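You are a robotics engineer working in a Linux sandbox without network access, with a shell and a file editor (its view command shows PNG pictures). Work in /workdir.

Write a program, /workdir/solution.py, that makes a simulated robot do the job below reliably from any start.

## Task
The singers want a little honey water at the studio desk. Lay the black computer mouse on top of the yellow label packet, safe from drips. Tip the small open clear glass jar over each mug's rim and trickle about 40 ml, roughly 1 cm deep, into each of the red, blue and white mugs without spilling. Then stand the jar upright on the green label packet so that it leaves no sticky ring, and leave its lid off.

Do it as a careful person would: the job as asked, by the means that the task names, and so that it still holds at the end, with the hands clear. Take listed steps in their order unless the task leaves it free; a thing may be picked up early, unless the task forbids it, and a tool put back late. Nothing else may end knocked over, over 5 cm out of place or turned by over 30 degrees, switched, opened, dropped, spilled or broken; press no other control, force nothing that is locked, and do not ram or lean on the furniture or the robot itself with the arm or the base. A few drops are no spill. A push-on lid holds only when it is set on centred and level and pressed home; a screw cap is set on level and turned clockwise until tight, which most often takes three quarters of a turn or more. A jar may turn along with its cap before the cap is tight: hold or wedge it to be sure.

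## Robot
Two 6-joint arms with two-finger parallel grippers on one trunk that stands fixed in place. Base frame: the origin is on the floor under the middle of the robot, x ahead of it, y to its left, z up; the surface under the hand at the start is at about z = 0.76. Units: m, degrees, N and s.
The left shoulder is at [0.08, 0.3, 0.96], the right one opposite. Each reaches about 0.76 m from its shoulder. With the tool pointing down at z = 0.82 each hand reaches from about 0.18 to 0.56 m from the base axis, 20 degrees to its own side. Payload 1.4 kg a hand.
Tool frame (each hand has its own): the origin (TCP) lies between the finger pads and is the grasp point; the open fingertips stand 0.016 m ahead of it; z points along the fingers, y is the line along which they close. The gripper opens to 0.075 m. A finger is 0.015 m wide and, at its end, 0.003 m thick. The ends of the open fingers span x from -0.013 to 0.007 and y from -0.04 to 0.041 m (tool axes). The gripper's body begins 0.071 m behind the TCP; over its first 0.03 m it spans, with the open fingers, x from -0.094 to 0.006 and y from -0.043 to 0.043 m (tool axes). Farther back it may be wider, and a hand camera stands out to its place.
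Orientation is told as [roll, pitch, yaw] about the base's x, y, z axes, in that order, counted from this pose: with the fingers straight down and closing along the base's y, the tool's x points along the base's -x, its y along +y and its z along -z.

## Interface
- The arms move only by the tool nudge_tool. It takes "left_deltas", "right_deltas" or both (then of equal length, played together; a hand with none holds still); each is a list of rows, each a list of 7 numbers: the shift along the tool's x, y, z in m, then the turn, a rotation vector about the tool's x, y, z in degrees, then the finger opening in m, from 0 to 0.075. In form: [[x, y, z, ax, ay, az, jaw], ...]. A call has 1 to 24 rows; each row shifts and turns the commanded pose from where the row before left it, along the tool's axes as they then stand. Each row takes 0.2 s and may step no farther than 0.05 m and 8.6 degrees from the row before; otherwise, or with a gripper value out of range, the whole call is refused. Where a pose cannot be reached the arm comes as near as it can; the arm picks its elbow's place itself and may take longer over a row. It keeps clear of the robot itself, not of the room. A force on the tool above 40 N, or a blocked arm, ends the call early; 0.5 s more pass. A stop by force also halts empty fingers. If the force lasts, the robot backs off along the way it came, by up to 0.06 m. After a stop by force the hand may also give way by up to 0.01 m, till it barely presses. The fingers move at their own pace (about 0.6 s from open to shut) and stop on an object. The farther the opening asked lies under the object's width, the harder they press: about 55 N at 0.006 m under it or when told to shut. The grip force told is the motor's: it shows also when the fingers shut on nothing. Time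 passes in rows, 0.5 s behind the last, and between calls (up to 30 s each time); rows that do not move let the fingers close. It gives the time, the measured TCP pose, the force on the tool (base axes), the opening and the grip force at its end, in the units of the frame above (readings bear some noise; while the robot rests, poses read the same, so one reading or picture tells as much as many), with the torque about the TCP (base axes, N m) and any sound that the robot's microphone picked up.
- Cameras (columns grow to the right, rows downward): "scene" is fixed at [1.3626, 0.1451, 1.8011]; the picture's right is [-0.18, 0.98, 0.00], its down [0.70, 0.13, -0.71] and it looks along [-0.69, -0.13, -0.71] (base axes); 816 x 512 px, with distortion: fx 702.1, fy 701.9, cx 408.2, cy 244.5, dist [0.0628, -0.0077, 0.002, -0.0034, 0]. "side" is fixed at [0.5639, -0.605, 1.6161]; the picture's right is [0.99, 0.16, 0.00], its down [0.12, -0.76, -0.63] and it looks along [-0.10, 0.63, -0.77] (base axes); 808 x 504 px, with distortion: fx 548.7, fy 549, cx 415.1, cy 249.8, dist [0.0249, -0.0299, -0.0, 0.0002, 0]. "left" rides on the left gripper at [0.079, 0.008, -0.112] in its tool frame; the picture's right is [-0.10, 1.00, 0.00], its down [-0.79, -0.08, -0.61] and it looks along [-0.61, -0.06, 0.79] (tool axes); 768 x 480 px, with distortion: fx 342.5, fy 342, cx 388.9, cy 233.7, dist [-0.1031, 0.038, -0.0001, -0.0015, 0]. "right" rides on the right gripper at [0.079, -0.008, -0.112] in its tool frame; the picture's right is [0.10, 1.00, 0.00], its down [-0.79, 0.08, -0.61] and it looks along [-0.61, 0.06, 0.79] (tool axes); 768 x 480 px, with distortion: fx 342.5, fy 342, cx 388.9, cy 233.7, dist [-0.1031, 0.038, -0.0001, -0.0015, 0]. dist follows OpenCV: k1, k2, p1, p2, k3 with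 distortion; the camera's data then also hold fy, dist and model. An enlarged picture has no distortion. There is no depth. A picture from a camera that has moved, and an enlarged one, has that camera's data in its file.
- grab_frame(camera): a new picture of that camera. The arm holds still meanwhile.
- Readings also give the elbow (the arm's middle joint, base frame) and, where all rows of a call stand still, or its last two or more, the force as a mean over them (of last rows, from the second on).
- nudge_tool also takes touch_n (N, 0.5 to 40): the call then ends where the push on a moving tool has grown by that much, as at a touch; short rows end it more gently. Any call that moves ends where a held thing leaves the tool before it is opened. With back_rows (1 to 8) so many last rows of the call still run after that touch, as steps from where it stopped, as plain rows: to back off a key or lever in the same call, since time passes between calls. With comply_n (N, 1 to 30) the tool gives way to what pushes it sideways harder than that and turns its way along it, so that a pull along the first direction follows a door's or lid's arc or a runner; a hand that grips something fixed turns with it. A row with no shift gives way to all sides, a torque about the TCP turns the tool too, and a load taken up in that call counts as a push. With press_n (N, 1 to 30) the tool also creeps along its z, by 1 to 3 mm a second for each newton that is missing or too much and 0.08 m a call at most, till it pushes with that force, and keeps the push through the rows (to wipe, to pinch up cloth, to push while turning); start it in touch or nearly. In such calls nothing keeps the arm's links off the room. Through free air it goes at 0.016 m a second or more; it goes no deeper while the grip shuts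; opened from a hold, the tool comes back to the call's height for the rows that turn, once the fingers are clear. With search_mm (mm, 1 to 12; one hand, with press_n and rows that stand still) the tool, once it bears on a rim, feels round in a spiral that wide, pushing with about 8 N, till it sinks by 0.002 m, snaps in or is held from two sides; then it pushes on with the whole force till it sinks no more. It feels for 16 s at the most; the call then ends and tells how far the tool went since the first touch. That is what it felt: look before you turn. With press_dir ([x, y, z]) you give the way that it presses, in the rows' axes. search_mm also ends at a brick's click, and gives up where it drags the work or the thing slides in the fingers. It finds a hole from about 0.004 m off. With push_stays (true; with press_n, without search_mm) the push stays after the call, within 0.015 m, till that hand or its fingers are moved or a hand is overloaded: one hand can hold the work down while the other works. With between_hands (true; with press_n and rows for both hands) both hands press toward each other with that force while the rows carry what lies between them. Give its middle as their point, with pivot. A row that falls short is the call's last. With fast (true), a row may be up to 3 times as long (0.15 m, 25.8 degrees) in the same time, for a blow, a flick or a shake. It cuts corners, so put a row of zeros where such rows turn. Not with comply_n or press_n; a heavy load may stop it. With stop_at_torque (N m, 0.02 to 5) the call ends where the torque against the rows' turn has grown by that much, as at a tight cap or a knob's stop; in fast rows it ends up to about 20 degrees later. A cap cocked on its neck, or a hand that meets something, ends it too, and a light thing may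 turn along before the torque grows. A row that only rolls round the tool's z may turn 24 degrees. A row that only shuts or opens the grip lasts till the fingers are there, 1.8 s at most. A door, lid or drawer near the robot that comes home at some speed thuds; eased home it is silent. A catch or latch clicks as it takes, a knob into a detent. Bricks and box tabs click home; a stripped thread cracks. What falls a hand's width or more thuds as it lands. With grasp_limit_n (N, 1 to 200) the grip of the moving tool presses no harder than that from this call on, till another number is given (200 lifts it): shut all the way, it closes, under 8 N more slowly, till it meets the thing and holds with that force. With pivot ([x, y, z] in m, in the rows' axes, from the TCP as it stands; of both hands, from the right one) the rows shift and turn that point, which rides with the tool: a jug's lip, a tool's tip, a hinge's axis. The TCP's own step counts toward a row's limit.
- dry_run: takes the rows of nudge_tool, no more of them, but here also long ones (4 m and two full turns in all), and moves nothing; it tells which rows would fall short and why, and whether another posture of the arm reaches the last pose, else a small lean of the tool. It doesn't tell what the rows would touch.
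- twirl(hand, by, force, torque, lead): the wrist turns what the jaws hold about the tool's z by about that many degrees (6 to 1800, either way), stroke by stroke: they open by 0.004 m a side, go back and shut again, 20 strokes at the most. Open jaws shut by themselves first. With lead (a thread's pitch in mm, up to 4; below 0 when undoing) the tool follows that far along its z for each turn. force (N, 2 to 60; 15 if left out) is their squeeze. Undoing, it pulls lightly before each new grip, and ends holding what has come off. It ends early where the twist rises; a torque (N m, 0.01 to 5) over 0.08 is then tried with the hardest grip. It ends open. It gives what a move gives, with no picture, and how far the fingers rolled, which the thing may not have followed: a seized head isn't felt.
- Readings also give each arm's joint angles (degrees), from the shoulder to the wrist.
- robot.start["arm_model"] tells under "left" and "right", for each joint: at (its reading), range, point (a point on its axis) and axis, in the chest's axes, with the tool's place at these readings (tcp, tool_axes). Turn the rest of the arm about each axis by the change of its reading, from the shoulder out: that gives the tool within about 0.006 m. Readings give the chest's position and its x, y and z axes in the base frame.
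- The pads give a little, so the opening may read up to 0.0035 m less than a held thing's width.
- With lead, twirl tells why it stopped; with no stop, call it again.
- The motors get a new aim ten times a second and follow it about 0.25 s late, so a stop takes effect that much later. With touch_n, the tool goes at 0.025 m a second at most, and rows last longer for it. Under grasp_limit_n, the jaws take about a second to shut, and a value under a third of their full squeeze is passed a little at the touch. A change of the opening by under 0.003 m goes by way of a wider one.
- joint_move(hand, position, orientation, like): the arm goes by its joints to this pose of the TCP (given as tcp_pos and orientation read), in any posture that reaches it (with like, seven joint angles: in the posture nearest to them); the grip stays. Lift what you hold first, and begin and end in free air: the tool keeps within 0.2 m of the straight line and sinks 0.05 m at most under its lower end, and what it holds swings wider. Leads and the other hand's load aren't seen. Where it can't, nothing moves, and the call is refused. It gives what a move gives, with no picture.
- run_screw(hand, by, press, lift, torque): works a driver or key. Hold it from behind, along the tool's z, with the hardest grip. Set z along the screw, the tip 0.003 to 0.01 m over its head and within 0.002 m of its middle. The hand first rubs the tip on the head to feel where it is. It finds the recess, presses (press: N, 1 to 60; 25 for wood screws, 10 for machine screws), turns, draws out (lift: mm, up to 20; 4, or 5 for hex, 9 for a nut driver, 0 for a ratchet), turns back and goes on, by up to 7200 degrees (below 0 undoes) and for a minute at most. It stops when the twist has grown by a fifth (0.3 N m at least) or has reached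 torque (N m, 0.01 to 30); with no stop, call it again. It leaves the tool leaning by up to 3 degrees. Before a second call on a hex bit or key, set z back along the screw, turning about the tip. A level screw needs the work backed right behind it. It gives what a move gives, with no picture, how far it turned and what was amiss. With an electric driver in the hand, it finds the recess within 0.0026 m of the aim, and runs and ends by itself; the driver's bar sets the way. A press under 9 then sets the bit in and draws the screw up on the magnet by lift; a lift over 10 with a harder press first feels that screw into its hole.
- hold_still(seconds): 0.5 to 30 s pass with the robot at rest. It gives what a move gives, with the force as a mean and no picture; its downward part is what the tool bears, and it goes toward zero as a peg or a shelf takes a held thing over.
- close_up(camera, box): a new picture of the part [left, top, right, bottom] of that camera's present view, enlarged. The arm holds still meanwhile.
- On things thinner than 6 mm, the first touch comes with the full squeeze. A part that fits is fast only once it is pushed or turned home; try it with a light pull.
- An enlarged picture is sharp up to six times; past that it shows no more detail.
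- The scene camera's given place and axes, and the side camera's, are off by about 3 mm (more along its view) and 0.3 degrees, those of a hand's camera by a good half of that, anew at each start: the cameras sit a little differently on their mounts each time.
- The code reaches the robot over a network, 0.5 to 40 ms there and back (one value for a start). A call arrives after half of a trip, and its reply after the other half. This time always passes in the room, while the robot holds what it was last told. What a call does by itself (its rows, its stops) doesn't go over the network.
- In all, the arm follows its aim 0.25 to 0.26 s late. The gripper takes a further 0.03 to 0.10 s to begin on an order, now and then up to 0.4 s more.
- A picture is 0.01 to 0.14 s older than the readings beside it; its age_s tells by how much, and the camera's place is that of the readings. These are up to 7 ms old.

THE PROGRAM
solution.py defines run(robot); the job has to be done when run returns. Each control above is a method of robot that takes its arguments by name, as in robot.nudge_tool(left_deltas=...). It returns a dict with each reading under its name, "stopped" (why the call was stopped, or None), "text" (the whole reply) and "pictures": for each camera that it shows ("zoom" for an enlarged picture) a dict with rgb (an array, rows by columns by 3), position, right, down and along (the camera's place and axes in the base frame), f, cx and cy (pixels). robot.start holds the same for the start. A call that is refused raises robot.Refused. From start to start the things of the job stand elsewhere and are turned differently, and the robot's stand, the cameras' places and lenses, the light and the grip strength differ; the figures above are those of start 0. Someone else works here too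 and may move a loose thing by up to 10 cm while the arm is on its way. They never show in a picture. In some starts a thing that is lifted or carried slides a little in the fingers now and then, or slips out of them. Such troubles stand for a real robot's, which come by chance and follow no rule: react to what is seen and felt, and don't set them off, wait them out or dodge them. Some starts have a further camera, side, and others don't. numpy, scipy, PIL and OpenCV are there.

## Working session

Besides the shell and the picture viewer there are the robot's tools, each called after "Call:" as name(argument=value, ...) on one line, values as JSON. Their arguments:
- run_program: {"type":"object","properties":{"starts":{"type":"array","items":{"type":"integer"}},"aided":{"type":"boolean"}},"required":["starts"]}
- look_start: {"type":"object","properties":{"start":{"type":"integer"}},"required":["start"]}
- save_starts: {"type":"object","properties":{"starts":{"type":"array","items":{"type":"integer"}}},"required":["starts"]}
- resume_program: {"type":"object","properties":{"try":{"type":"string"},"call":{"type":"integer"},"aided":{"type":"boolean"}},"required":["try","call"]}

Start 0 reads:
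time: 0.0
left_tcp_pos: [0.3975, 0.3029, 0.8849]
left_orientation: [0.4, -0.3, 0.1]
left_ft_force: [-0.2, 0.1, -0.1]
left_torque: [0.02, -0.05, -0.01]
left_opening: 0.075
left_grasp_force: 0.1
left_joint angles: [-0.3, 26.6, 0.0, 93.4, 59.7, 90.4, -0.2]
left_elbow: [0.1981, 0.301, 1.1959]
right_tcp_pos: [0.3976, -0.3001, 0.8841]
right_orientation: [0.5, -0.1, 0.0]
right_ft_force: [-0.8, -1.2, -1.4]
right_torque: [0.01, -0.01, 0.01]
right_opening: 0.075
right_grasp_force: 0.1
right_joint angles: [-0.3, 26.8, 0.0, 93.3, 59.8, 89.5, -0.3]
right_elbow: [0.1989, -0.3011, 1.1959]
chest position: [0.0, -0.0001, 0.9602]
chest axes: [[1.0, 0.0, 0.0], [0.0, 1.0, 0.0], [0.0, 0.0, 1.0]]
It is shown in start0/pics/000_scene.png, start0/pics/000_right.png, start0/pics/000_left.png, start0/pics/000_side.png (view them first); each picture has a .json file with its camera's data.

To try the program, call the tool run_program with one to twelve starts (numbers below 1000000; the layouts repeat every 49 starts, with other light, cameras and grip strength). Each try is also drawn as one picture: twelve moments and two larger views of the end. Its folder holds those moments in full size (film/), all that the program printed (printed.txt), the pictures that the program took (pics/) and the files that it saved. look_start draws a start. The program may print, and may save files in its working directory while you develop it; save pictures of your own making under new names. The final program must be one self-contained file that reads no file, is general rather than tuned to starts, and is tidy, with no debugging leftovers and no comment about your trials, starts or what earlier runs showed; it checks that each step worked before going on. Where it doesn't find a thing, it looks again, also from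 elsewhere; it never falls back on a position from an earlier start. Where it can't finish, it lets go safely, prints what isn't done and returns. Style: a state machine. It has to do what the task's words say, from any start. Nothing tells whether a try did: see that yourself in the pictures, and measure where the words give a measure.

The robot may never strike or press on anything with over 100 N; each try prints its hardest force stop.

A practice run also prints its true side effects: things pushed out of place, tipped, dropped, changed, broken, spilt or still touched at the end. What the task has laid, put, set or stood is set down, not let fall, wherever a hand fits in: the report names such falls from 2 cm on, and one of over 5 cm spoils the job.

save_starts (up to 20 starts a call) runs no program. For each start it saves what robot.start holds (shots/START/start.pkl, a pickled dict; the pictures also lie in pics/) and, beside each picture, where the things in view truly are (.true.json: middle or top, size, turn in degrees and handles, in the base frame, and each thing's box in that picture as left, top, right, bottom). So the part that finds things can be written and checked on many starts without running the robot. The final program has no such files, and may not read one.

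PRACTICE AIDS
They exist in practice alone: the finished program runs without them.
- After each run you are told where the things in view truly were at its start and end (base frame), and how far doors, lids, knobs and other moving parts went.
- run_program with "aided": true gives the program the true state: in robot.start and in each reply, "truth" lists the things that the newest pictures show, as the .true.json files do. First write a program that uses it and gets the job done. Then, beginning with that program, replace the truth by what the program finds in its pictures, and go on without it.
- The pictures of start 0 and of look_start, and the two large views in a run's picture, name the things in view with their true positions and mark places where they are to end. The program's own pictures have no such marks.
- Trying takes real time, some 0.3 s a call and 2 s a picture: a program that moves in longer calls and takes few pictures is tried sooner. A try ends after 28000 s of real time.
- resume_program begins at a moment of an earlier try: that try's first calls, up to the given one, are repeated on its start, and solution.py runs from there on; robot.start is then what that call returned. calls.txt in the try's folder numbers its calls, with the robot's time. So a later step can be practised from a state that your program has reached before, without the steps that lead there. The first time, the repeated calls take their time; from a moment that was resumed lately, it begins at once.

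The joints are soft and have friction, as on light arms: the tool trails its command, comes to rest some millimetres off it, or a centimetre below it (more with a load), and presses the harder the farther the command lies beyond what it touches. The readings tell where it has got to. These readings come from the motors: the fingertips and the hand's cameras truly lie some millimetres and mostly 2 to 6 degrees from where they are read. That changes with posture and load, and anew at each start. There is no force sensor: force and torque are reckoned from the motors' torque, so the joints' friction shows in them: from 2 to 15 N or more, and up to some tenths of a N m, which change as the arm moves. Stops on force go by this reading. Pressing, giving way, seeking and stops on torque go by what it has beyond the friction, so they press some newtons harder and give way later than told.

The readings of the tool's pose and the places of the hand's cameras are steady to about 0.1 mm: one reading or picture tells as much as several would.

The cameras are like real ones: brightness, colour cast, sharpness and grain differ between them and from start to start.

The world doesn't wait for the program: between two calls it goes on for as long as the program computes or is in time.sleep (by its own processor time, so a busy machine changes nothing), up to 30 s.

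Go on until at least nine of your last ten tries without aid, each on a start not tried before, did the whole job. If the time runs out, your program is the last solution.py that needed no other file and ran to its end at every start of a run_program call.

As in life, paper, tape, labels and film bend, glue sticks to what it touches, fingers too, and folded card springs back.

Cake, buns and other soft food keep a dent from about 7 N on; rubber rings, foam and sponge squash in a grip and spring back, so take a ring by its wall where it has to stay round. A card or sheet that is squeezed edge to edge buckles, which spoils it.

```bash
cd /workdir; ls -laR . | head -60; cat start0/pics/*.json; nproc; free -g; python3 -c "import cv2, scipy, numpy; print(cv2.__version__, scipy.__version__, numpy.__version__)"; pip list 2>/dev/null
```

```text
.:
total 16
drwxr-xr-x  4 agent agent 4096 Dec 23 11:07 .
drwxr-xr-x 22 root  root  4096 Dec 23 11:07 ..
drwxr-xr-x  2 agent agent 4096 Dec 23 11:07 pics
drwxr-xr-x  3 agent agent 4096 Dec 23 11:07 start0

./pics:
total 8
drwxr-xr-x 2 agent agent 4096 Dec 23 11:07 .
drwxr-xr-x 4 agent agent 4096 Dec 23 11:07 ..

./start0:
total 12
drwxr-xr-x 3 agent agent 4096 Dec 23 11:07 .
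drwxr-xr-x 4 agent agent 4096 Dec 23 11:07 ..
drwxr-xr-x 2 agent agent 4096 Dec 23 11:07 pics

./start0/pics:
total 2120
drwxr-xr-x 2 agent agent   4096 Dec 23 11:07 .
drwxr-xr-x 3 agent agent   4096 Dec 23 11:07 ..
-rw-r--r-- 1 agent agent    278 Jan  1  1970 000_left.json
-rw-r--r-- 1 agent agent 493638 Jan  1  1970 000_left.png
-rw-r--r-- 1 agent agent    277 Jan  1  1970 000_right.json
-rw-r--r-- 1 agent agent 389960 Jan  1  1970 000_right.png
-rw-r--r-- 1 agent agent    275 Jan  1  1970 000_scene.json
-rw-r--r-- 1 agent agent 598823 Jan  1  1970 000_scene.png
-rw-r--r-- 1 agent agent    272 Jan  1  1970 000_side.json
-rw-r--r-- 1 agent agent 652483 Jan  1  1970 000_side.png
{"position": [0.3179, 0.3101, 0.9967], "right": [0.0948, 0.9955, 0.0057], "down": [0.7843, -0.0782, 0.6155], "along": [0.6132, -0.0539, -0.7881], "f": 342.5, "cx": 388.9, "cy": 233.7, "fy": 342.0, "dist": [-0.1031, 0.038, -0.0001, -0.0015, 0], "model": "radial", "age_s": 0.113}{"position": [0.3194, -0.3094, 0.9963], "right": [-0.0985, 0.9951, 0.0081], "down": [0.7859, 0.0727, 0.614], "along": [0.6104, 0.0668, -0.7893], "f": 342.5, "cx": 388.9, "cy": 233.7, "fy": 342.0, "dist": [-0.1031, 0.038, -0.0001, -0.0015, 0], "model": "radial", "age_s": 0.128}{"position": [1.3626, 0.1451, 1.8011], "right": [-0.1801, 0.9836, 0.0], "down": [0.6961, 0.1275, -0.7065], "along": [-0.695, -0.1273, -0.7077], "f": 702.1, "cx": 408.2, "cy": 244.5, "fy": 701.9, "dist": [0.0628, -0.0077, 0.002, -0.0034, 0], "model": "radial", "age_s": 0.112}{"position": [0.5639, -0.605, 1.6161], "right": [0.9871, 0.1601, 0.0], "down": [0.1238, -0.7631, -0.6343], "along": [-0.1016, 0.6261, -0.7731], "f": 548.7, "cx": 415.1, "cy": 249.8, "fy": 549.0, "dist": [0.0249, -0.0299, -0.0, 0.0002, 0], "model": "radial", "age_s": 0.12}2
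               total        used        free      shared  buff/cache   available
Mem:               3           0           3           0           0           3
Swap:              0           0           0
4.12.0 1.16.1 2.3.5
```

View /workdir/start0/pics/000_scene.png

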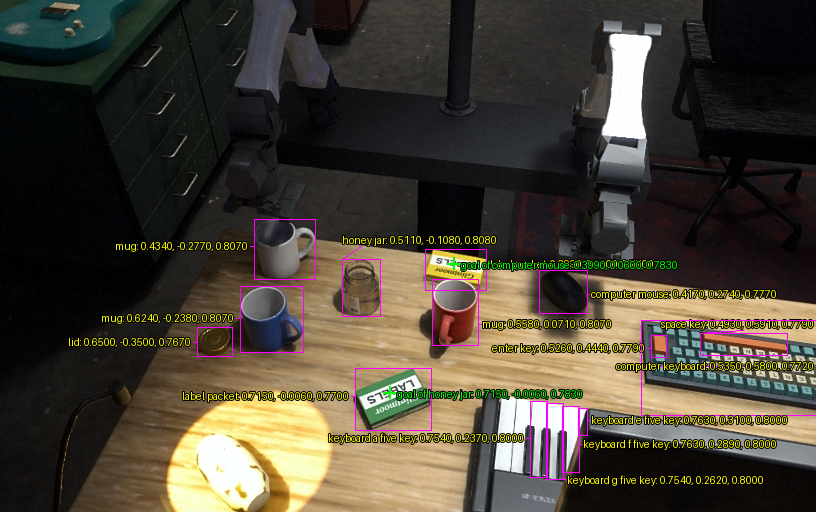

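View /workdir/start0/pics/000_side.png

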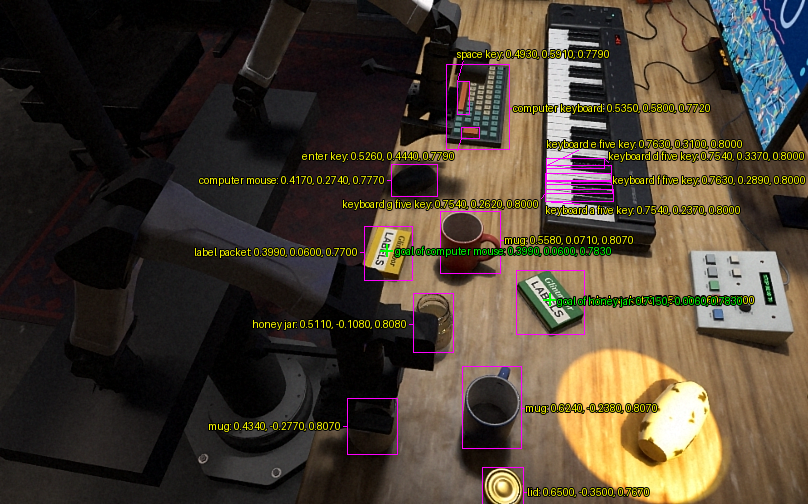

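View /workdir/start0/pics/000_left.png

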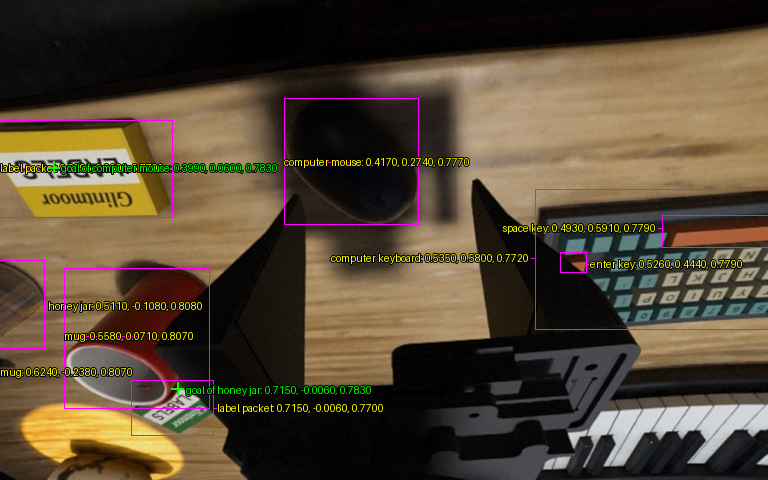

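View /workdir/start0/pics/000_right.png

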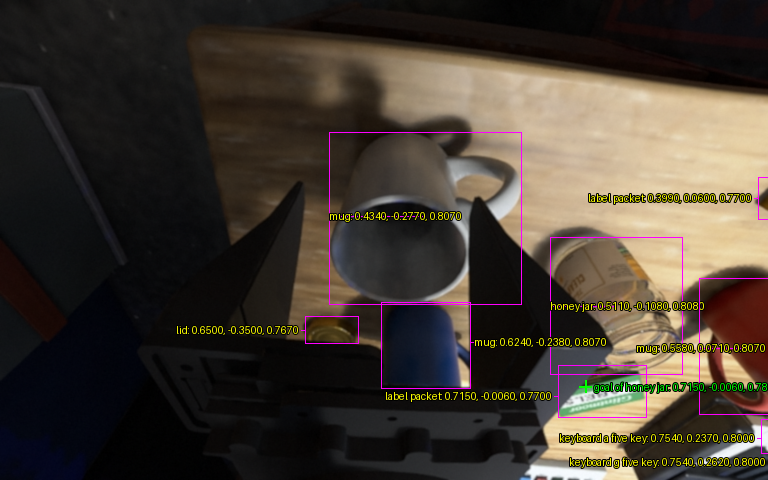

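Call:
save_starts(starts=[0,1,2,3,4,5,6,7,8,9,10,11,12,13,14,15,16,17,18,19])

```text
shots/0: start.pkl, pics/000_scene.true.json, pics/000_right.true.json, pics/000_left.true.json, pics/000_side.true.json
shots/1: start.pkl, pics/000_scene.true.json, pics/000_right.true.json, pics/000_left.true.json, pics/000_side.true.json
shots/2: start.pkl, pics/000_scene.true.json, pics/000_right.true.json, pics/000_left.true.json, pics/000_side.true.json
shots/3: start.pkl, pics/000_scene.true.json, pics/000_right.true.json, pics/000_left.true.json, pics/000_side.true.json
shots/4: start.pkl, pics/000_scene.true.json, pics/000_right.true.json, pics/000_left.true.json, pics/000_side.true.json
shots/5: start.pkl, pics/000_scene.true.json, pics/000_right.true.json, pics/000_left.true.json, pics/000_side.true.json
shots/6: start.pkl, pics/000_scene.true.json, pics/000_right.true.json, pics/000_left.true.json, pics/000_side.true.json
shots/7: start.pkl, pics/000_scene.true.json, pics/000_right.true.json, pics/000_left.true.json, pics/000_side.true.json
shots/8: start.pkl, pics/000_scene.true.json, pics/000_right.true.json, pics/000_left.true.json, pics/000_side.true.json
shots/9: start.pkl, pics/000_scene.true.json, pics/000_right.true.json, pics/000_left.true.json, pics/000_side.true.json
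shots/10: start.pkl, pics/000_scene.true.json, pics/000_right.true.json, pics/000_left.true.json, pics/000_side.true.json
shots/11: start.pkl, pics/000_scene.true.json, pics/000_right.true.json, pics/000_left.true.json, pics/000_side.true.json
shots/12: start.pkl, pics/000_scene.true.json, pics/000_right.true.json, pics/000_left.true.json, pics/000_side.true.json
shots/13: start.pkl, pics/000_scene.true.json, pics/000_right.true.json, pics/000_left.true.json, pics/000_side.true.json
shots/14: start.pkl, pics/000_scene.true.json, pics/000_right.true.json, pics/000_left.true.json, pics/000_side.true.json
shots/15: start.pkl, pics/000_scene.true.json, pics/000_right.true.json, pics/000_left.true.json, pics/000_side.true.json
shots/16: start.pkl, pics/000_scene.true.json, pics/000_right.true.json, pics/000_left.true.json, pics/000_side.true.json
shots/17: start.pkl, pics/000_scene.true.json, pics/000_right.true.json, pics/000_left.true.json, pics/000_side.true.json
shots/18: start.pkl, pics/000_scene.true.json, pics/000_right.true.json, pics/000_left.true.json, pics/000_side.true.json
shots/19: start.pkl, pics/000_scene.true.json, pics/000_right.true.json, pics/000_left.true.json, pics/000_side.true.json
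```

```bash
cd /workdir; ls shots/0 shots/0/pics; cat shots/0/pics/000_scene.true.json; python3 -c "
import pickle
s=pickle.load(open('shots/0/start.pkl','rb'))
for k,v in s.items():
    if k=='pictures':
        for c,p in v.items(): print(c,{a:(b if a!='rgb' else b.shape) for a,b in p.items()})
    else: print(k,v)
"; which gcc g++ cc; python3 -c "import torch" ; python3 -c "import sklearn"; python3 -c "import matplotlib"; python3 --version; python3 -c "help('modules')" | tail -60
```

```text
shots/0:
pics
start.pkl

shots/0/pics:
000_left.json
000_left.png
000_left.true.json
000_right.json
000_right.png
000_right.true.json
000_scene.json
000_scene.png
000_scene.true.json
000_side.json
000_side.png
000_side.true.json
{"time_s": 0.0, "things": [{"name": "computer mouse", "centre": [0.417, 0.274, 0.777], "size": [0.066, 0.097, 0.035], "yaw": -49.0, "tilt": 0, "foot_top_z": [0.76, 0.795], "box": [539, 270, 587, 313]}, {"name": "label packet", "centre": [0.399, 0.06, 0.77], "size": [0.11, 0.07, 0.02], "yaw": -94.0, "tilt": 0, "foot_top_z": [0.76, 0.78], "box": [425, 249, 486, 290]}, {"name": "honey jar", "centre": [0.511, -0.108, 0.808], "size": [0.07, 0.07, 0.096], "yaw": 4.0, "tilt": 0, "foot_top_z": [0.76, 0.856], "box": [342, 259, 380, 316]}, {"name": "mug", "centre": [0.558, 0.071, 0.807], "size": [0.116, 0.078, 0.095], "yaw": -8.0, "tilt": 0, "foot_top_z": [0.76, 0.855], "handles": [[0.611, 0.064, 0.815]], "box": [432, 279, 478, 345]}, {"name": "mug", "centre": [0.624, -0.238, 0.807], "size": [0.116, 0.078, 0.095], "yaw": 74.0, "tilt": 0, "foot_top_z": [0.76, 0.855], "handles": [[0.639, -0.186, 0.815]], "box": [240, 286, 303, 352]}, {"name": "mug", "centre": [0.434, -0.277, 0.807], "size": [0.116, 0.078, 0.095], "yaw": 121.0, "tilt": 0, "foot_top_z": [0.76, 0.855],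 "handles": [[0.406, -0.231, 0.815]], "box": [254, 219, 315, 279]}, {"name": "label packet", "centre": [0.715, -0.006, 0.77], "size": [0.11, 0.07, 0.02], "yaw": -54.0, "tilt": 0, "foot_top_z": [0.76, 0.78], "box": [355, 368, 431, 430]}, {"name": "enter key", "centre": [0.526, 0.444, 0.779], "handles": [[0.526, 0.444, 0.785]], "moves": "slides", "axis": [0.0, 0.0, -1.0], "now": -0.0, "shut_open": [0.0, 0.002], "box": [651, 335, 666, 357]}, {"name": "lid", "centre": [0.65, -0.35, 0.767], "size": [0.06, 0.059, 0.014], "yaw": -90.0, "tilt": 0, "foot_top_z": [0.76, 0.774], "box": [197, 327, 232, 356]}, {"name": "space key", "centre": [0.493, 0.591, 0.779], "handles": [[0.493, 0.591, 0.785]], "moves": "slides", "axis": [0.0, 0.0, -1.0], "now": -0.0, "shut_open": [0.0, 0.002], "box": [700, 333, 787, 355]}, {"name": "computer keyboard", "centre": [0.535, 0.58, 0.772], "size": [0.324, 0.132, 0.024], "yaw": -90.0, "tilt": 0, "foot_top_z": [0.76, 0.784], "box": [641, 320, 842, 415]}, {"name": "keyboard d five key", "centre": [0.754, 0.337, 0.8], "handles": [[0.723, 0.337, 0.807]], "moves": "turns", "axis": [0.0, -1.0, 0.0], "pivot": [0.915, 0.35, 0.797], "now": -0.0, "shut_open": [0.0, 2.0]}, {"name": "keyboard g five key", "centre": [0.754, 0.262, 0.8], "handles": [[0.723, 0.262, 0.807]], "moves": "turns", "axis": [0.0, -1.0, 0.0], "pivot": [0.915, 0.275, 0.797], "now": -0.0, "shut_open": [0.0, 2.0], "box": [546, 403, 563, 479]}, {"name": "keyboard a five key", "centre": [0.754, 0.237, 0.8], "handles": [[0.723, 0.237, 0.807]], "moves": "turns", "axis": [0.0, -1.0, 0.0], "pivot": [0.915, 0.25, 0.797], "now": -0.0, "shut_open": [0.0, 2.0], "box": [530, 401, 547, 477]}, {"name": "keyboard e five key", "centre": [0.763, 0.31, 0.8], "handles": [[0.723, 0.312, 0.807]], "moves": "turns",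 "axis": [0.0, -1.0, 0.0], "pivot": [0.915, 0.325, 0.797], "now": -0.0, "shut_open": [0.0, 2.0], "box": [578, 408, 587, 435]}, {"name": "keyboard f five key", "centre": [0.763, 0.289, 0.8], "handles": [[0.723, 0.287, 0.807]], "moves": "turns", "axis": [0.0, -1.0, 0.0], "pivot": [0.915, 0.3, 0.797], "now": -0.0, "shut_open": [0.0, 2.0], "box": [562, 406, 579, 472]}]}stopped None
text time: 0.0
left_tcp_pos: [0.3975, 0.3029, 0.8849]
left_orientation: [0.4, -0.3, 0.1]
left_ft_force: [-0.2, 0.1, -0.1]
left_torque: [0.02, -0.05, -0.01]
left_opening: 0.075
left_grasp_force: 0.1
left_joint angles: [-0.3, 26.6, 0.0, 93.4, 59.7, 90.4, -0.2]
left_elbow: [0.1981, 0.301, 1.1959]
right_tcp_pos: [0.3976, -0.3001, 0.8841]
right_orientation: [0.5, -0.1, 0.0]
right_ft_force: [-0.8, -1.2, -1.4]
right_torque: [0.01, -0.01, 0.01]
right_opening: 0.075
right_grasp_force: 0.1
right_joint angles: [-0.3, 26.8, 0.0, 93.3, 59.8, 89.5, -0.3]
right_elbow: [0.1989, -0.3011, 1.1959]
chest position: [0.0, -0.0001, 0.9602]
chest axes: [[1.0, 0.0, 0.0], [0.0, 1.0, 0.0], [0.0, 0.0, 1.0]]
time 0.0
left_tcp_pos [0.3975, 0.3029, 0.8849]
left_orientation [0.4, -0.3, 0.1]
left_ft_force [-0.2, 0.1, -0.1]
left_torque [0.02, -0.05, -0.01]
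left_opening 0.075
left_grasp_force 0.1
left_joint angles [-0.3, 26.6, 0.0, 93.4, 59.7, 90.4, -0.2]
left_elbow [0.1981, 0.301, 1.1959]
right_tcp_pos [0.3976, -0.3001, 0.8841]
right_orientation [0.5, -0.1, 0.0]
right_ft_force [-0.8, -1.2, -1.4]
right_torque [0.01, -0.01, 0.01]
right_opening 0.075
right_grasp_force 0.1
right_joint angles [-0.3, 26.8, 0.0, 93.3, 59.8, 89.5, -0.3]
right_elbow [0.1989, -0.3011, 1.1959]
chest position [0.0, -0.0001, 0.9602]
chest axes [[1.0, 0.0, 0.0], [0.0, 1.0, 0.0], [0.0, 0.0, 1.0]]
scene {'position': array([1.3626, 0.1451, 1.8011]), 'right': array([-0.1801,  0.9836,  0.    ]), 'down': array([ 0.6961,  0.1275, -0.7065]), 'along': array([-0.695 , -0.1273, -0.7077]), 'f': 702.1, 'cx': 408.2, 'cy': 244.5, 'fy': 701.9, 'dist': array([ 0.0628, -0.0077,  0.002 , -0.0034,  0.    ]), 'model': 'radial', 'age_s': 0.112, 'rgb': (512, 816, 3)}
right {'position': array([ 0.3194, -0.3094,  0.9963]), 'right': array([-0.0985,  0.9951,  0.0081]), 'down': array([0.7859, 0.0727, 0.614 ]), 'along': array([ 0.6104,  0.0668, -0.7893]), 'f': 342.5, 'cx': 388.9, 'cy': 233.7, 'fy': 342.0, 'dist': array([-1.031e-01,  3.800e-02, -1.000e-04, -1.500e-03,  0.000e+00]), 'model': 'radial', 'age_s': 0.128, 'rgb': (480, 768, 3)}
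left {'position': array([0.3179, 0.3101, 0.9967]), 'right': array([0.0948, 0.9955, 0.0057]), 'down': array([ 0.7843, -0.0782,  0.6155]), 'along': array([ 0.6132, -0.0539, -0.7881]), 'f': 342.5, 'cx': 388.9, 'cy': 233.7, 'fy': 342.0, 'dist': array([-1.031e-01,  3.800e-02, -1.000e-04, -1.500e-03,  0.000e+00]), 'model': 'radial', 'age_s': 0.113, 'rgb': (480, 768, 3)}
side {'position': array([ 0.5639, -0.605 ,  1.6161]), 'right': array([0.9871, 0.1601, 0.    ]), 'down': array([ 0.1238, -0.7631, -0.6343]), 'along': array([-0.1016,  0.6261, -0.7731]), 'f': 548.7, 'cx': 415.1, 'cy': 249.8, 'fy': 549.0, 'dist': array([ 0.0249, -0.0299, -0.    ,  0.0002,  0.    ]), 'model': 'radial', 'age_s': 0.12, 'rgb': (504, 808, 3)}
arm_model {'left': {'at': [-0.29, 26.62, 0.0, 93.4, 59.7, 90.36, -0.21], 'range': [[-148.0, 173.0], [-88.0, 118.0], [0.0, 0.0], [2.0, 175.0], [-88.0, 88.0], [2.0, 178.0], [-118.0, 118.0]], 'point': [[0.06, 0.3, -0.0409], [0.08, 0.3001, 0.0], [0.08, 0.3001, 0.0], [0.1983, 0.3007, 0.236], [0.4405, 0.3019, 0.1654], [0.4803, 0.3022, 0.0916], [0.441, 0.3022, 0.0561]], 'axis': [[0.0, 0.0, -1.0], [-0.0051, 1.0, 0.0], [0.0, 0.0, 0.0], [-0.0051, 1.0, 0.0], [-0.0051, 1.0, 0.0], [1.0, 0.0051, 0.0048], [-0.0048, -0.0063, 1.0]], 'slides': [False, False, False, False, False, False, False], 'tcp': [0.3976, 0.3029, -0.0751], 'tool_axes': [[-1.0, -0.0015, -0.0048], [-0.0015, 1.0, 0.0063], [0.0048, 0.0063, -1.0]]}, 'right': {'at': [-0.26, 26.83, 0.0, 93.3, 59.77, 89.48, -0.26], 'range': [[-148.0, 173.0], [-88.0, 118.0], [0.0, 0.0], [2.0, 175.0], [-88.0, 88.0], [2.0, 178.0], [-118.0, 118.0]], 'point': [[0.06, -0.3, -0.0409], [0.08, -0.3001, 0.0], [0.08, -0.3001, 0.0], [0.1991, -0.3006, 0.2356], [0.4412, -0.3017, 0.1645], [0.4808, -0.3019, 0.0906], [0.4414, -0.3014, 0.0552]], 'axis':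 [[0.0, 0.0, 1.0], [0.0045, 1.0, 0.0], [0.0, 0.0, 0.0], [0.0045, 1.0, 0.0], [0.0045, 1.0, 0.0], [-1.0, 0.0045, -0.0018], [0.0018, 0.0091, -1.0]], 'slides': [False, False, False, False, False, False, False], 'tcp': [0.3976, -0.3002, -0.0759], 'tool_axes': [[-1.0, -0.0001, -0.0018], [-0.0001, 1.0, 0.0091], [0.0018, 0.0091, -1.0]]}}
Python 3.13.15
_collections_abc    _tracemalloc        http                sre_parse
_colorize           _typing             idlelib             ssl
_compat_pickle      _uuid               imaplib             stat
_compression        _warnings           importlib           statistics
_contextvars        _weakref            importlib_resources string
_csv                _weakrefset         inspect             stringprep
_ctypes             _xxtestfuzz         io                  struct
_ctypes_test        _zoneinfo           ipaddress           subprocess
_curses             abc                 itertools           symtable
_curses_panel       absl                json                sys
_datetime           antigravity         keyword             sysconfig
_dbm                argparse            linecache           syslog
_decimal            array               locale              tabnanny
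_elementtree        ast                 logging             tarfile
_functools          asyncio             lzma                tempfile
_gdbm               atexit              mailbox             termios
_hashlib            base64              marshal             test
_heapq              bdb                 math                textwrap
_imp                binascii            mimetypes           this
_interpchannels     bisect              mmap                threading
_interpqueues       builtins            modulefinder        time
_interpreters       bz2                 mujoco              timeit
_io                 cProfile            multiprocessing     tkinter
_ios_support        calendar            netrc               token
_json               cmath               ntpath              tokenize
_locale             cmd                 nturl2path          tomllib
_lsprof             code                numbers             trace
_lzma               codecs              numpy               traceback
_markupbase         codeop              opcode              tracemalloc
_md5                collections         operator            tty
_multibytecodec     colorsys            optparse            turtle
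_multiprocessing    compileall          os                  turtledemo
_opcode             concurrent          pathlib             types
_opcode_metadata    configparser        pdb                 typing
_operator           contextlib          pickle              typing_extensions
_osx_support        contextvars         pickletools         unicodedata
_pickle             copy                pkgutil             unittest
_posixshmem         copyreg             platform            urllib
_posixsubprocess    csv                 plistlib            uuid
_py_abc             ctypes              poplib              venv
_pydatetime         curses              posix               warnings
_pydecimal          cv2                 posixpath           wave
_pyio               dataclasses         pprint              weakref
_pylong             datetime            profile             webbrowser
_pyrepl             dbm                 pstats              wsgiref
_queue              decimal             pty                 xml
_random             difflib             pwd                 xmlrpc
_sha1               dis                 py_compile          xxlimited
_sha2               doctest             pyclbr              xxlimited_35
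_sha3               email               pydoc               xxsubtype
_signal             encodings           pydoc_data          zipapp
_sitebuiltins       ensurepip           pyexpat             zipfile
_socket             enum                queue               zipimport
_sqlite3            errno               quopri              zipp
_sre                etils               random              zlib
_ssl                faulthandler        re                  zoneinfo

Enter any module name to get more help.  Or, type "modules spam" to search
for modules whose name or summary contain the string "spam".
which: no gcc in (/usr/local/sbin:/usr/local/bin:/usr/sbin:/usr/bin:/sbin:/bin)
which: no g++ in (/usr/local/sbin:/usr/local/bin:/usr/sbin:/usr/bin:/sbin:/bin)
which: no cc in (/usr/local/sbin:/usr/local/bin:/usr/sbin:/usr/bin:/sbin:/bin)
Traceback (most recent call last):
  File "<string>", line 1, in <module>
    import torch
ModuleNotFoundError: No module named 'torch'
Traceback (most recent call last):
  File "<string>", line 1, in <module>
    import sklearn
ModuleNotFoundError: No module named 'sklearn'
Traceback (most recent call last):
  File "<string>", line 1, in <module>
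    import matplotlib
ModuleNotFoundError: No module named 'matplotlib'
```

```bash
cd /workdir; mkdir -p dev out; cat > dev/montage.py <<'E'
import sys,cv2,numpy as np
def montage(files,out,cols=3,w=640,labels=None):
    ims=[]
    for i,f in enumerate(files):
        im=cv2.imread(f) if isinstance(f,str) else f
        if im is None: im=np.zeros((400,640,3),np.uint8)
        h=int(round(w*0.625))
        s=min(w/im.shape[1],h/im.shape[0])
        r=cv2.resize(im,None,fx=s,fy=s,interpolation=cv2.INTER_AREA if s<1 else cv2.INTER_CUBIC)[:h,:w]
        c=np.zeros((h,w,3),np.uint8); c[:r.shape[0],:r.shape[1]]=r
        t=labels[i] if labels else (f[-30:] if isinstance(f,str) else str(i))
        cv2.putText(c,str(t),(4,16),0,0.5,(0,255,255),1)
        ims.append(c)
    while len(ims)%cols: ims.append(np.zeros_like(ims[0]))
    cv2.imwrite(out,np.vstack([np.hstack(ims[i:i+cols]) for i in range(0,len(ims),cols)]))
if __name__=='__main__':
    montage(sys.argv[4:],sys.argv[1],int(sys.argv[2]),int(sys.argv[3]))
E
python3 dev/montage.py out/m1.png 3 640 $(for i in 1 2 3 4 5 6 7 8 9; do echo shots/$i/pics/000_scene.png; done)
python3 dev/montage.py out/m2.png 3 640 $(for i in 10 11 12 13 14 15 16 17 18; do echo shots/$i/pics/000_scene.png; done)
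cat > dev/tab.py <<'E'
import json,glob,pickle,sys,os
for s in sorted(int(x) for x in os.listdir('shots')):
    if len(sys.argv)>1 and not int(sys.argv[1])<=s<=int(sys.argv[2]): continue
    T={}
    for f in glob.glob(f'shots/{s}/pics/*.true.json'):
        for t in json.load(open(f))['things']:
            if 'size' in t: T[(t['name'],tuple(t['centre']))]=t
    st=pickle.load(open(f'shots/{s}/start.pkl','rb'))
    print(s,st['pictures']['scene']['position'],st['pictures']['scene']['f'],st['pictures'].get('side',{}).get('position'),st['left_tcp_pos'],st['chest position'])
    print('   ',' | '.join(f"{t['name'][-5:]} {t['centre'][0]:.2f},{t['centre'][1]:.2f} {t['yaw']:.0f}" for k,t in sorted(T.items())))
    print('   ',set((t['name'][-5:],*t['size'],t['foot_top_z'][0]) for k,t in sorted(T.items()) if t['name'] not in('lid','computer keyboard')))
E
python3 dev/tab.py
```

```text
0 [1.3626 0.1451 1.8011] 702.1 [ 0.5639 -0.605   1.6161] [0.3975, 0.3029, 0.8849] [0.0, -0.0001, 0.9602]
    board 0.54,0.58 -90 | mouse 0.42,0.27 -49 | y jar 0.51,-0.11 4 | acket 0.40,0.06 -94 | acket 0.71,-0.01 -54 | lid 0.65,-0.35 -90 | mug 0.43,-0.28 121 | mug 0.56,0.07 -8 | mug 0.62,-0.24 74
    {('mug', 0.116, 0.078, 0.095, 0.76), ('mouse', 0.066, 0.097, 0.035, 0.76), ('y jar', 0.07, 0.07, 0.096, 0.76), ('acket', 0.11, 0.07, 0.02, 0.76)}
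1 [0.9439 0.2861 1.5944] 666.4 [ 0.7931 -0.5206  1.5944] [0.3983, 0.2971, 0.8858] [-0.0001, 0.0, 0.9601]
    board 0.54,0.58 -90 | mouse 0.59,0.08 2 | y jar 0.40,-0.09 -176 | acket 0.46,0.09 -158 | acket 0.59,-0.07 -3 | lid 0.65,-0.35 -90 | mug 0.54,-0.33 -12 | mug 0.64,-0.23 -179 | mug 0.68,0.07 92
    {('mug', 0.116, 0.078, 0.095, 0.76), ('mouse', 0.066, 0.097, 0.035, 0.76), ('y jar', 0.07, 0.07, 0.096, 0.76), ('acket', 0.11, 0.07, 0.02, 0.76)}
2 [1.0758 0.0934 1.5582] 634.5 [1.0012 0.7381 1.751 ] [0.3938, 0.2993, 0.8875] [-0.0001, -0.0, 0.9601]
    mouse 0.42,0.25 59 | y jar 0.40,-0.04 166 | acket 0.46,0.11 -3 | acket 0.54,-0.07 172 | lid 0.60,-0.30 -90 | mug 0.47,-0.27 -4 | mug 0.62,-0.17 161 | mug 0.69,0.08 -50
    {('mug', 0.116, 0.078, 0.095, 0.76), ('mouse', 0.066, 0.097, 0.035, 0.76), ('y jar', 0.07, 0.07, 0.096, 0.76), ('acket', 0.11, 0.07, 0.02, 0.76)}
3 [ 0.9324 -0.3528  1.6169] 513.4 [1.2683 0.118  1.8824] [0.397, 0.3006, 0.8849] [0.0001, -0.0, 0.96]
    board 0.54,0.58 -90 | mouse 0.47,0.20 -170 | y jar 0.42,-0.04 12 | acket 0.41,0.06 -177 | acket 0.61,-0.07 9 | lid 0.65,-0.35 -90 | mug 0.45,-0.21 5 | mug 0.62,0.05 -80 | mug 0.71,-0.19 -95
    {('mug', 0.116, 0.078, 0.095, 0.76), ('mouse', 0.066, 0.097, 0.035, 0.76), ('y jar', 0.07, 0.07, 0.096, 0.76), ('acket', 0.11, 0.07, 0.02, 0.76)}
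4 [0.1613 0.6636 1.6765] 441.0 [0.8068 1.1049 1.6516] [0.3266, 0.5374, 0.8876] [-0.0, 0.0, 0.9601]
    board 0.48,0.63 -90 | mouse 0.56,0.31 -104 | y jar 0.41,-0.05 -115 | acket 0.38,0.12 -16 | acket 0.60,-0.01 -8 | lid 0.60,-0.30 -90 | mug 0.47,-0.29 -2 | mug 0.54,-0.14 105 | mug 0.60,0.13 -166
    {('mug', 0.116, 0.078, 0.095, 0.76), ('mouse', 0.066, 0.097, 0.035, 0.76), ('y jar', 0.07, 0.07, 0.096, 0.76), ('acket', 0.11, 0.07, 0.02, 0.76)}
5 [ 0.9419 -0.4988  1.3738] 631.8 [1.0774 0.6118 1.7329] [0.3933, 0.2998, 0.888] [0.0001, 0.0001, 0.96]
    board 0.54,0.63 -90 | mouse 0.61,0.22 -96 | y jar 0.51,0.08 -178 | acket 0.39,0.15 74 | acket 0.59,-0.01 0 | lid 0.65,-0.30 -90 | mug 0.45,-0.16 -122 | mug 0.59,-0.16 21 | mug 0.71,0.08 101
    {('mug', 0.116, 0.078, 0.095, 0.76), ('mouse', 0.066, 0.097, 0.035, 0.76), ('y jar', 0.07, 0.07, 0.096, 0.76), ('acket', 0.11, 0.07, 0.02, 0.76)}
6 [0.6986 0.5333 1.5145] 579.8 [ 1.0485 -0.0398  1.5145] [0.3931, 0.3014, 0.8874] [0.0001, 0.0003, 0.9601]
    board 0.54,0.58 -90 | mouse 0.53,0.21 113 | y jar 0.45,-0.09 162 | acket 0.38,0.07 -93 | acket 0.58,0.04 -99 | lid 0.65,-0.35 -90 | mug 0.41,-0.26 71 | mug 0.60,-0.14 -85 | mug 0.71,0.06 93
    {('mug', 0.116, 0.078, 0.095, 0.76), ('mouse', 0.066, 0.097, 0.035, 0.76), ('y jar', 0.07, 0.07, 0.096, 0.76), ('acket', 0.11, 0.07, 0.02, 0.76)}
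7 [0.9612 0.1981 1.5736] 626.5 [-0.2198  1.3182  1.4935] [0.3975, 0.3004, 0.8854] [0.0, -0.0001, 0.96]
    board 0.48,0.58 -90 | mouse 0.41,0.21 89 | y jar 0.37,-0.06 -99 | acket 0.45,0.09 138 | acket 0.58,-0.05 -4 | lid 0.60,-0.35 -90 | mug 0.49,-0.19 -85 | mug 0.65,-0.15 1 | mug 0.66,0.07 -178
    {('mug', 0.116, 0.078, 0.095, 0.76), ('mouse', 0.066, 0.097, 0.035, 0.76), ('y jar', 0.07, 0.07, 0.096, 0.76), ('acket', 0.11, 0.07, 0.02, 0.76)}
8 [ 0.914  -0.0478  1.6864] 617.8 [ 0.9376 -1.0264  1.3621] [0.3969, 0.2993, 0.8851] [-0.0, -0.0002, 0.9599]
    board 0.48,0.58 -90 | mouse 0.59,0.24 4 | y jar 0.36,-0.05 -33 | acket 0.38,0.08 -16 | acket 0.56,-0.06 132 | lid 0.60,-0.35 -90 | mug 0.44,-0.22 -145 | mug 0.62,-0.21 154 | mug 0.63,0.07 -170
    {('mug', 0.116, 0.078, 0.095, 0.76), ('mouse', 0.066, 0.097, 0.035, 0.76), ('y jar', 0.07, 0.07, 0.096, 0.76), ('acket', 0.11, 0.07, 0.02, 0.76)}
9 [ 1.3391 -0.9116  1.9157] 702.1 [-0.5164  1.2089  1.3416] [0.3968, 0.2999, 0.8847] [0.0001, -0.0001, 0.96]
    mouse 0.48,0.29 -87 | y jar 0.45,-0.03 -139 | acket 0.40,0.14 168 | acket 0.55,-0.10 -84 | lid 0.60,-0.30 -90 | mug 0.38,-0.15 166 | mug 0.56,0.12 -63 | mug 0.68,-0.12 -32
    {('mug', 0.116, 0.078, 0.095, 0.76), ('mouse', 0.066, 0.097, 0.035, 0.76), ('y jar', 0.07, 0.07, 0.096, 0.76), ('acket', 0.11, 0.07, 0.02, 0.76)}
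10 [0.8745 0.4151 1.5633] 597.0 [1.2287 0.8128 2.0914] [0.3971, 0.2974, 0.885] [0.0, -0.0001, 0.96]
    board 0.54,0.58 -90 | mouse 0.55,0.24 -128 | y jar 0.41,-0.06 24 | acket 0.47,0.09 178 | acket 0.59,0.05 95 | lid 0.65,-0.35 -90 | mug 0.40,-0.29 -175 | mug 0.64,-0.17 10 | mug 0.71,0.05 85
    {('mug', 0.116, 0.078, 0.095, 0.76), ('mouse', 0.066, 0.097, 0.035, 0.76), ('y jar', 0.07, 0.07, 0.096, 0.76), ('acket', 0.11, 0.07, 0.02, 0.76)}
11 [0.8095 0.5435 1.509 ] 620.7 [0.1433 1.6643 2.2595] [0.398, 0.302, 0.8855] [0.0, 0.0001, 0.9599]
    board 0.48,0.58 -90 | mouse 0.48,0.22 -66 | y jar 0.34,-0.11 -132 | acket 0.36,0.07 43 | acket 0.57,-0.06 23 | lid 0.60,-0.35 -90 | mug 0.44,-0.27 -142 | mug 0.55,0.06 164 | mug 0.61,-0.24 15
    {('mug', 0.116, 0.078, 0.095, 0.76), ('mouse', 0.066, 0.097, 0.035, 0.76), ('y jar', 0.07, 0.07, 0.096, 0.76), ('acket', 0.11, 0.07, 0.02, 0.76)}
12 [-0.4463  0.3501  2.0351] 702.1 [ 0.9211 -0.1653  1.6749] [0.1877, 0.6264, 0.8828] [0.0, -0.0, 0.96]
    mouse 0.34,0.53 19 | y jar 0.40,0.18 -95 | acket 0.29,0.28 73 | acket 0.41,0.35 131 | mug 0.49,0.44 117 | mug 0.53,0.09 87 | mug 0.61,0.25 97
    {('mug', 0.116, 0.078, 0.095, 0.76), ('mouse', 0.066, 0.097, 0.035, 0.76), ('y jar', 0.07, 0.07, 0.096, 0.76), ('acket', 0.11, 0.07, 0.02, 0.76)}
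13 [1.1172 0.3941 1.5504] 637.7 [ 1.0207 -0.2054  1.5504] [0.1885, 0.6262, 0.8828] [-0.0001, 0.0001, 0.96]
    mouse 0.16,0.51 122 | y jar 0.34,0.28 -150 | acket 0.25,0.39 -40 | acket 0.48,0.37 41 | mug 0.35,0.52 141 | mug 0.53,0.07 162 | mug 0.62,0.33 -34
    {('mug', 0.116, 0.078, 0.095, 0.76), ('mouse', 0.066, 0.097, 0.035, 0.76), ('y jar', 0.07, 0.07, 0.096, 0.76), ('acket', 0.11, 0.07, 0.02, 0.76)}
14 [ 1.0611 -0.204   1.582 ] 630.8 [0.898  0.4187 1.5561] [0.3977, 0.2972, 0.8857] [-0.0, 0.0, 0.96]
    board 0.54,0.58 -90 | mouse 0.51,0.19 -9 | y jar 0.47,-0.03 44 | acket 0.54,0.07 169 | acket 0.59,-0.06 0 | lid 0.65,-0.35 -90 | mug 0.49,-0.30 -121 | mug 0.67,-0.24 5 | mug 0.71,0.06 -33
    {('mug', 0.116, 0.078, 0.095, 0.76), ('mouse', 0.066, 0.097, 0.035, 0.76), ('y jar', 0.07, 0.07, 0.096, 0.76), ('acket', 0.11, 0.07, 0.02, 0.76)}
15 [0.8708 0.5763 1.4962] 528.2 [ 0.9478 -0.6227  1.5296] [0.3992, 0.2979, 0.8853] [-0.0, -0.0, 0.9599]
    board 0.58,0.53 -90 | mouse 0.62,0.28 8 | y jar 0.57,0.00 140 | acket 0.43,0.05 99 | acket 0.60,-0.21 -78 | lid 0.70,-0.40 -90 | mug 0.57,-0.39 -70 | mug 0.77,-0.05 -67 | mug 0.77,-0.27 -4
    {('mug', 0.116, 0.078, 0.095, 0.76), ('mouse', 0.066, 0.097, 0.035, 0.76), ('y jar', 0.07, 0.07, 0.096, 0.76), ('acket', 0.11, 0.07, 0.02, 0.76)}
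16 [0.9234 0.5488 1.6974] 666.0 [ 0.8642 -0.3644  1.6974] [0.3278, 0.5351, 0.8934] [0.0, -0.0001, 0.96]
    board 0.54,0.58 -90 | mouse 0.53,0.31 -144 | y jar 0.46,-0.05 124 | acket 0.42,0.12 -32 | acket 0.59,-0.06 0 | lid 0.65,-0.35 -90 | mug 0.48,-0.20 -140 | mug 0.61,0.09 -129 | mug 0.64,-0.23 -65
    {('mug', 0.116, 0.078, 0.095, 0.76), ('mouse', 0.066, 0.097, 0.035, 0.76), ('y jar', 0.07, 0.07, 0.096, 0.76), ('acket', 0.11, 0.07, 0.02, 0.76)}
17 [ 0.2632 -0.4813  1.5848] 496.9 [0.2154 0.4254 1.5848] [0.3974, 0.2997, 0.8852] [-0.0001, 0.0, 0.9602]
    board 0.58,0.63 -90 | mouse 0.53,0.22 86 | y jar 0.45,0.00 -130 | acket 0.52,0.13 -178 | acket 0.64,-0.01 0 | lid 0.70,-0.30 -90 | mug 0.57,-0.28 171 | mug 0.70,-0.12 -5 | mug 0.77,0.05 -97
    {('mug', 0.116, 0.078, 0.095, 0.76), ('mouse', 0.066, 0.097, 0.035, 0.76), ('y jar', 0.07, 0.07, 0.096, 0.76), ('acket', 0.11, 0.07, 0.02, 0.76)}
18 [ 1.1307 -0.354   1.4111] 595.4 [ 0.9319 -1.0875  1.3091] [0.3978, 0.2992, 0.8851] [-0.0001, 0.0001, 0.9601]
    board 0.54,0.58 -90 | mouse 0.59,0.25 41 | y jar 0.41,-0.10 -37 | acket 0.38,0.07 95 | acket 0.59,0.00 98 | lid 0.65,-0.35 -90 | mug 0.46,-0.28 -132 | mug 0.68,-0.21 41 | mug 0.73,0.01 -8
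    {('mug', 0.116, 0.078, 0.095, 0.76), ('mouse', 0.066, 0.097, 0.035, 0.76), ('y jar', 0.07, 0.07, 0.096, 0.76), ('acket', 0.11, 0.07, 0.02, 0.76)}
19 [ 0.937  -0.3119  1.6655] 537.8 [0.5867 0.7262 1.9382] [0.3989, 0.2981, 0.8853] [-0.0, 0.0, 0.96]
    board 0.58,0.58 -90 | mouse 0.68,0.20 -142 | y jar 0.57,0.05 92 | acket 0.43,0.02 -88 | acket 0.64,-0.06 0 | lid 0.70,-0.35 -90 | mug 0.49,-0.30 -160 | mug 0.69,0.08 178 | mug 0.69,-0.24 154
    {('mug', 0.116, 0.078, 0.095, 0.76), ('mouse', 0.066, 0.097, 0.035, 0.76), ('y jar', 0.07, 0.07, 0.096, 0.76), ('acket', 0.11, 0.07, 0.02, 0.76)}
```

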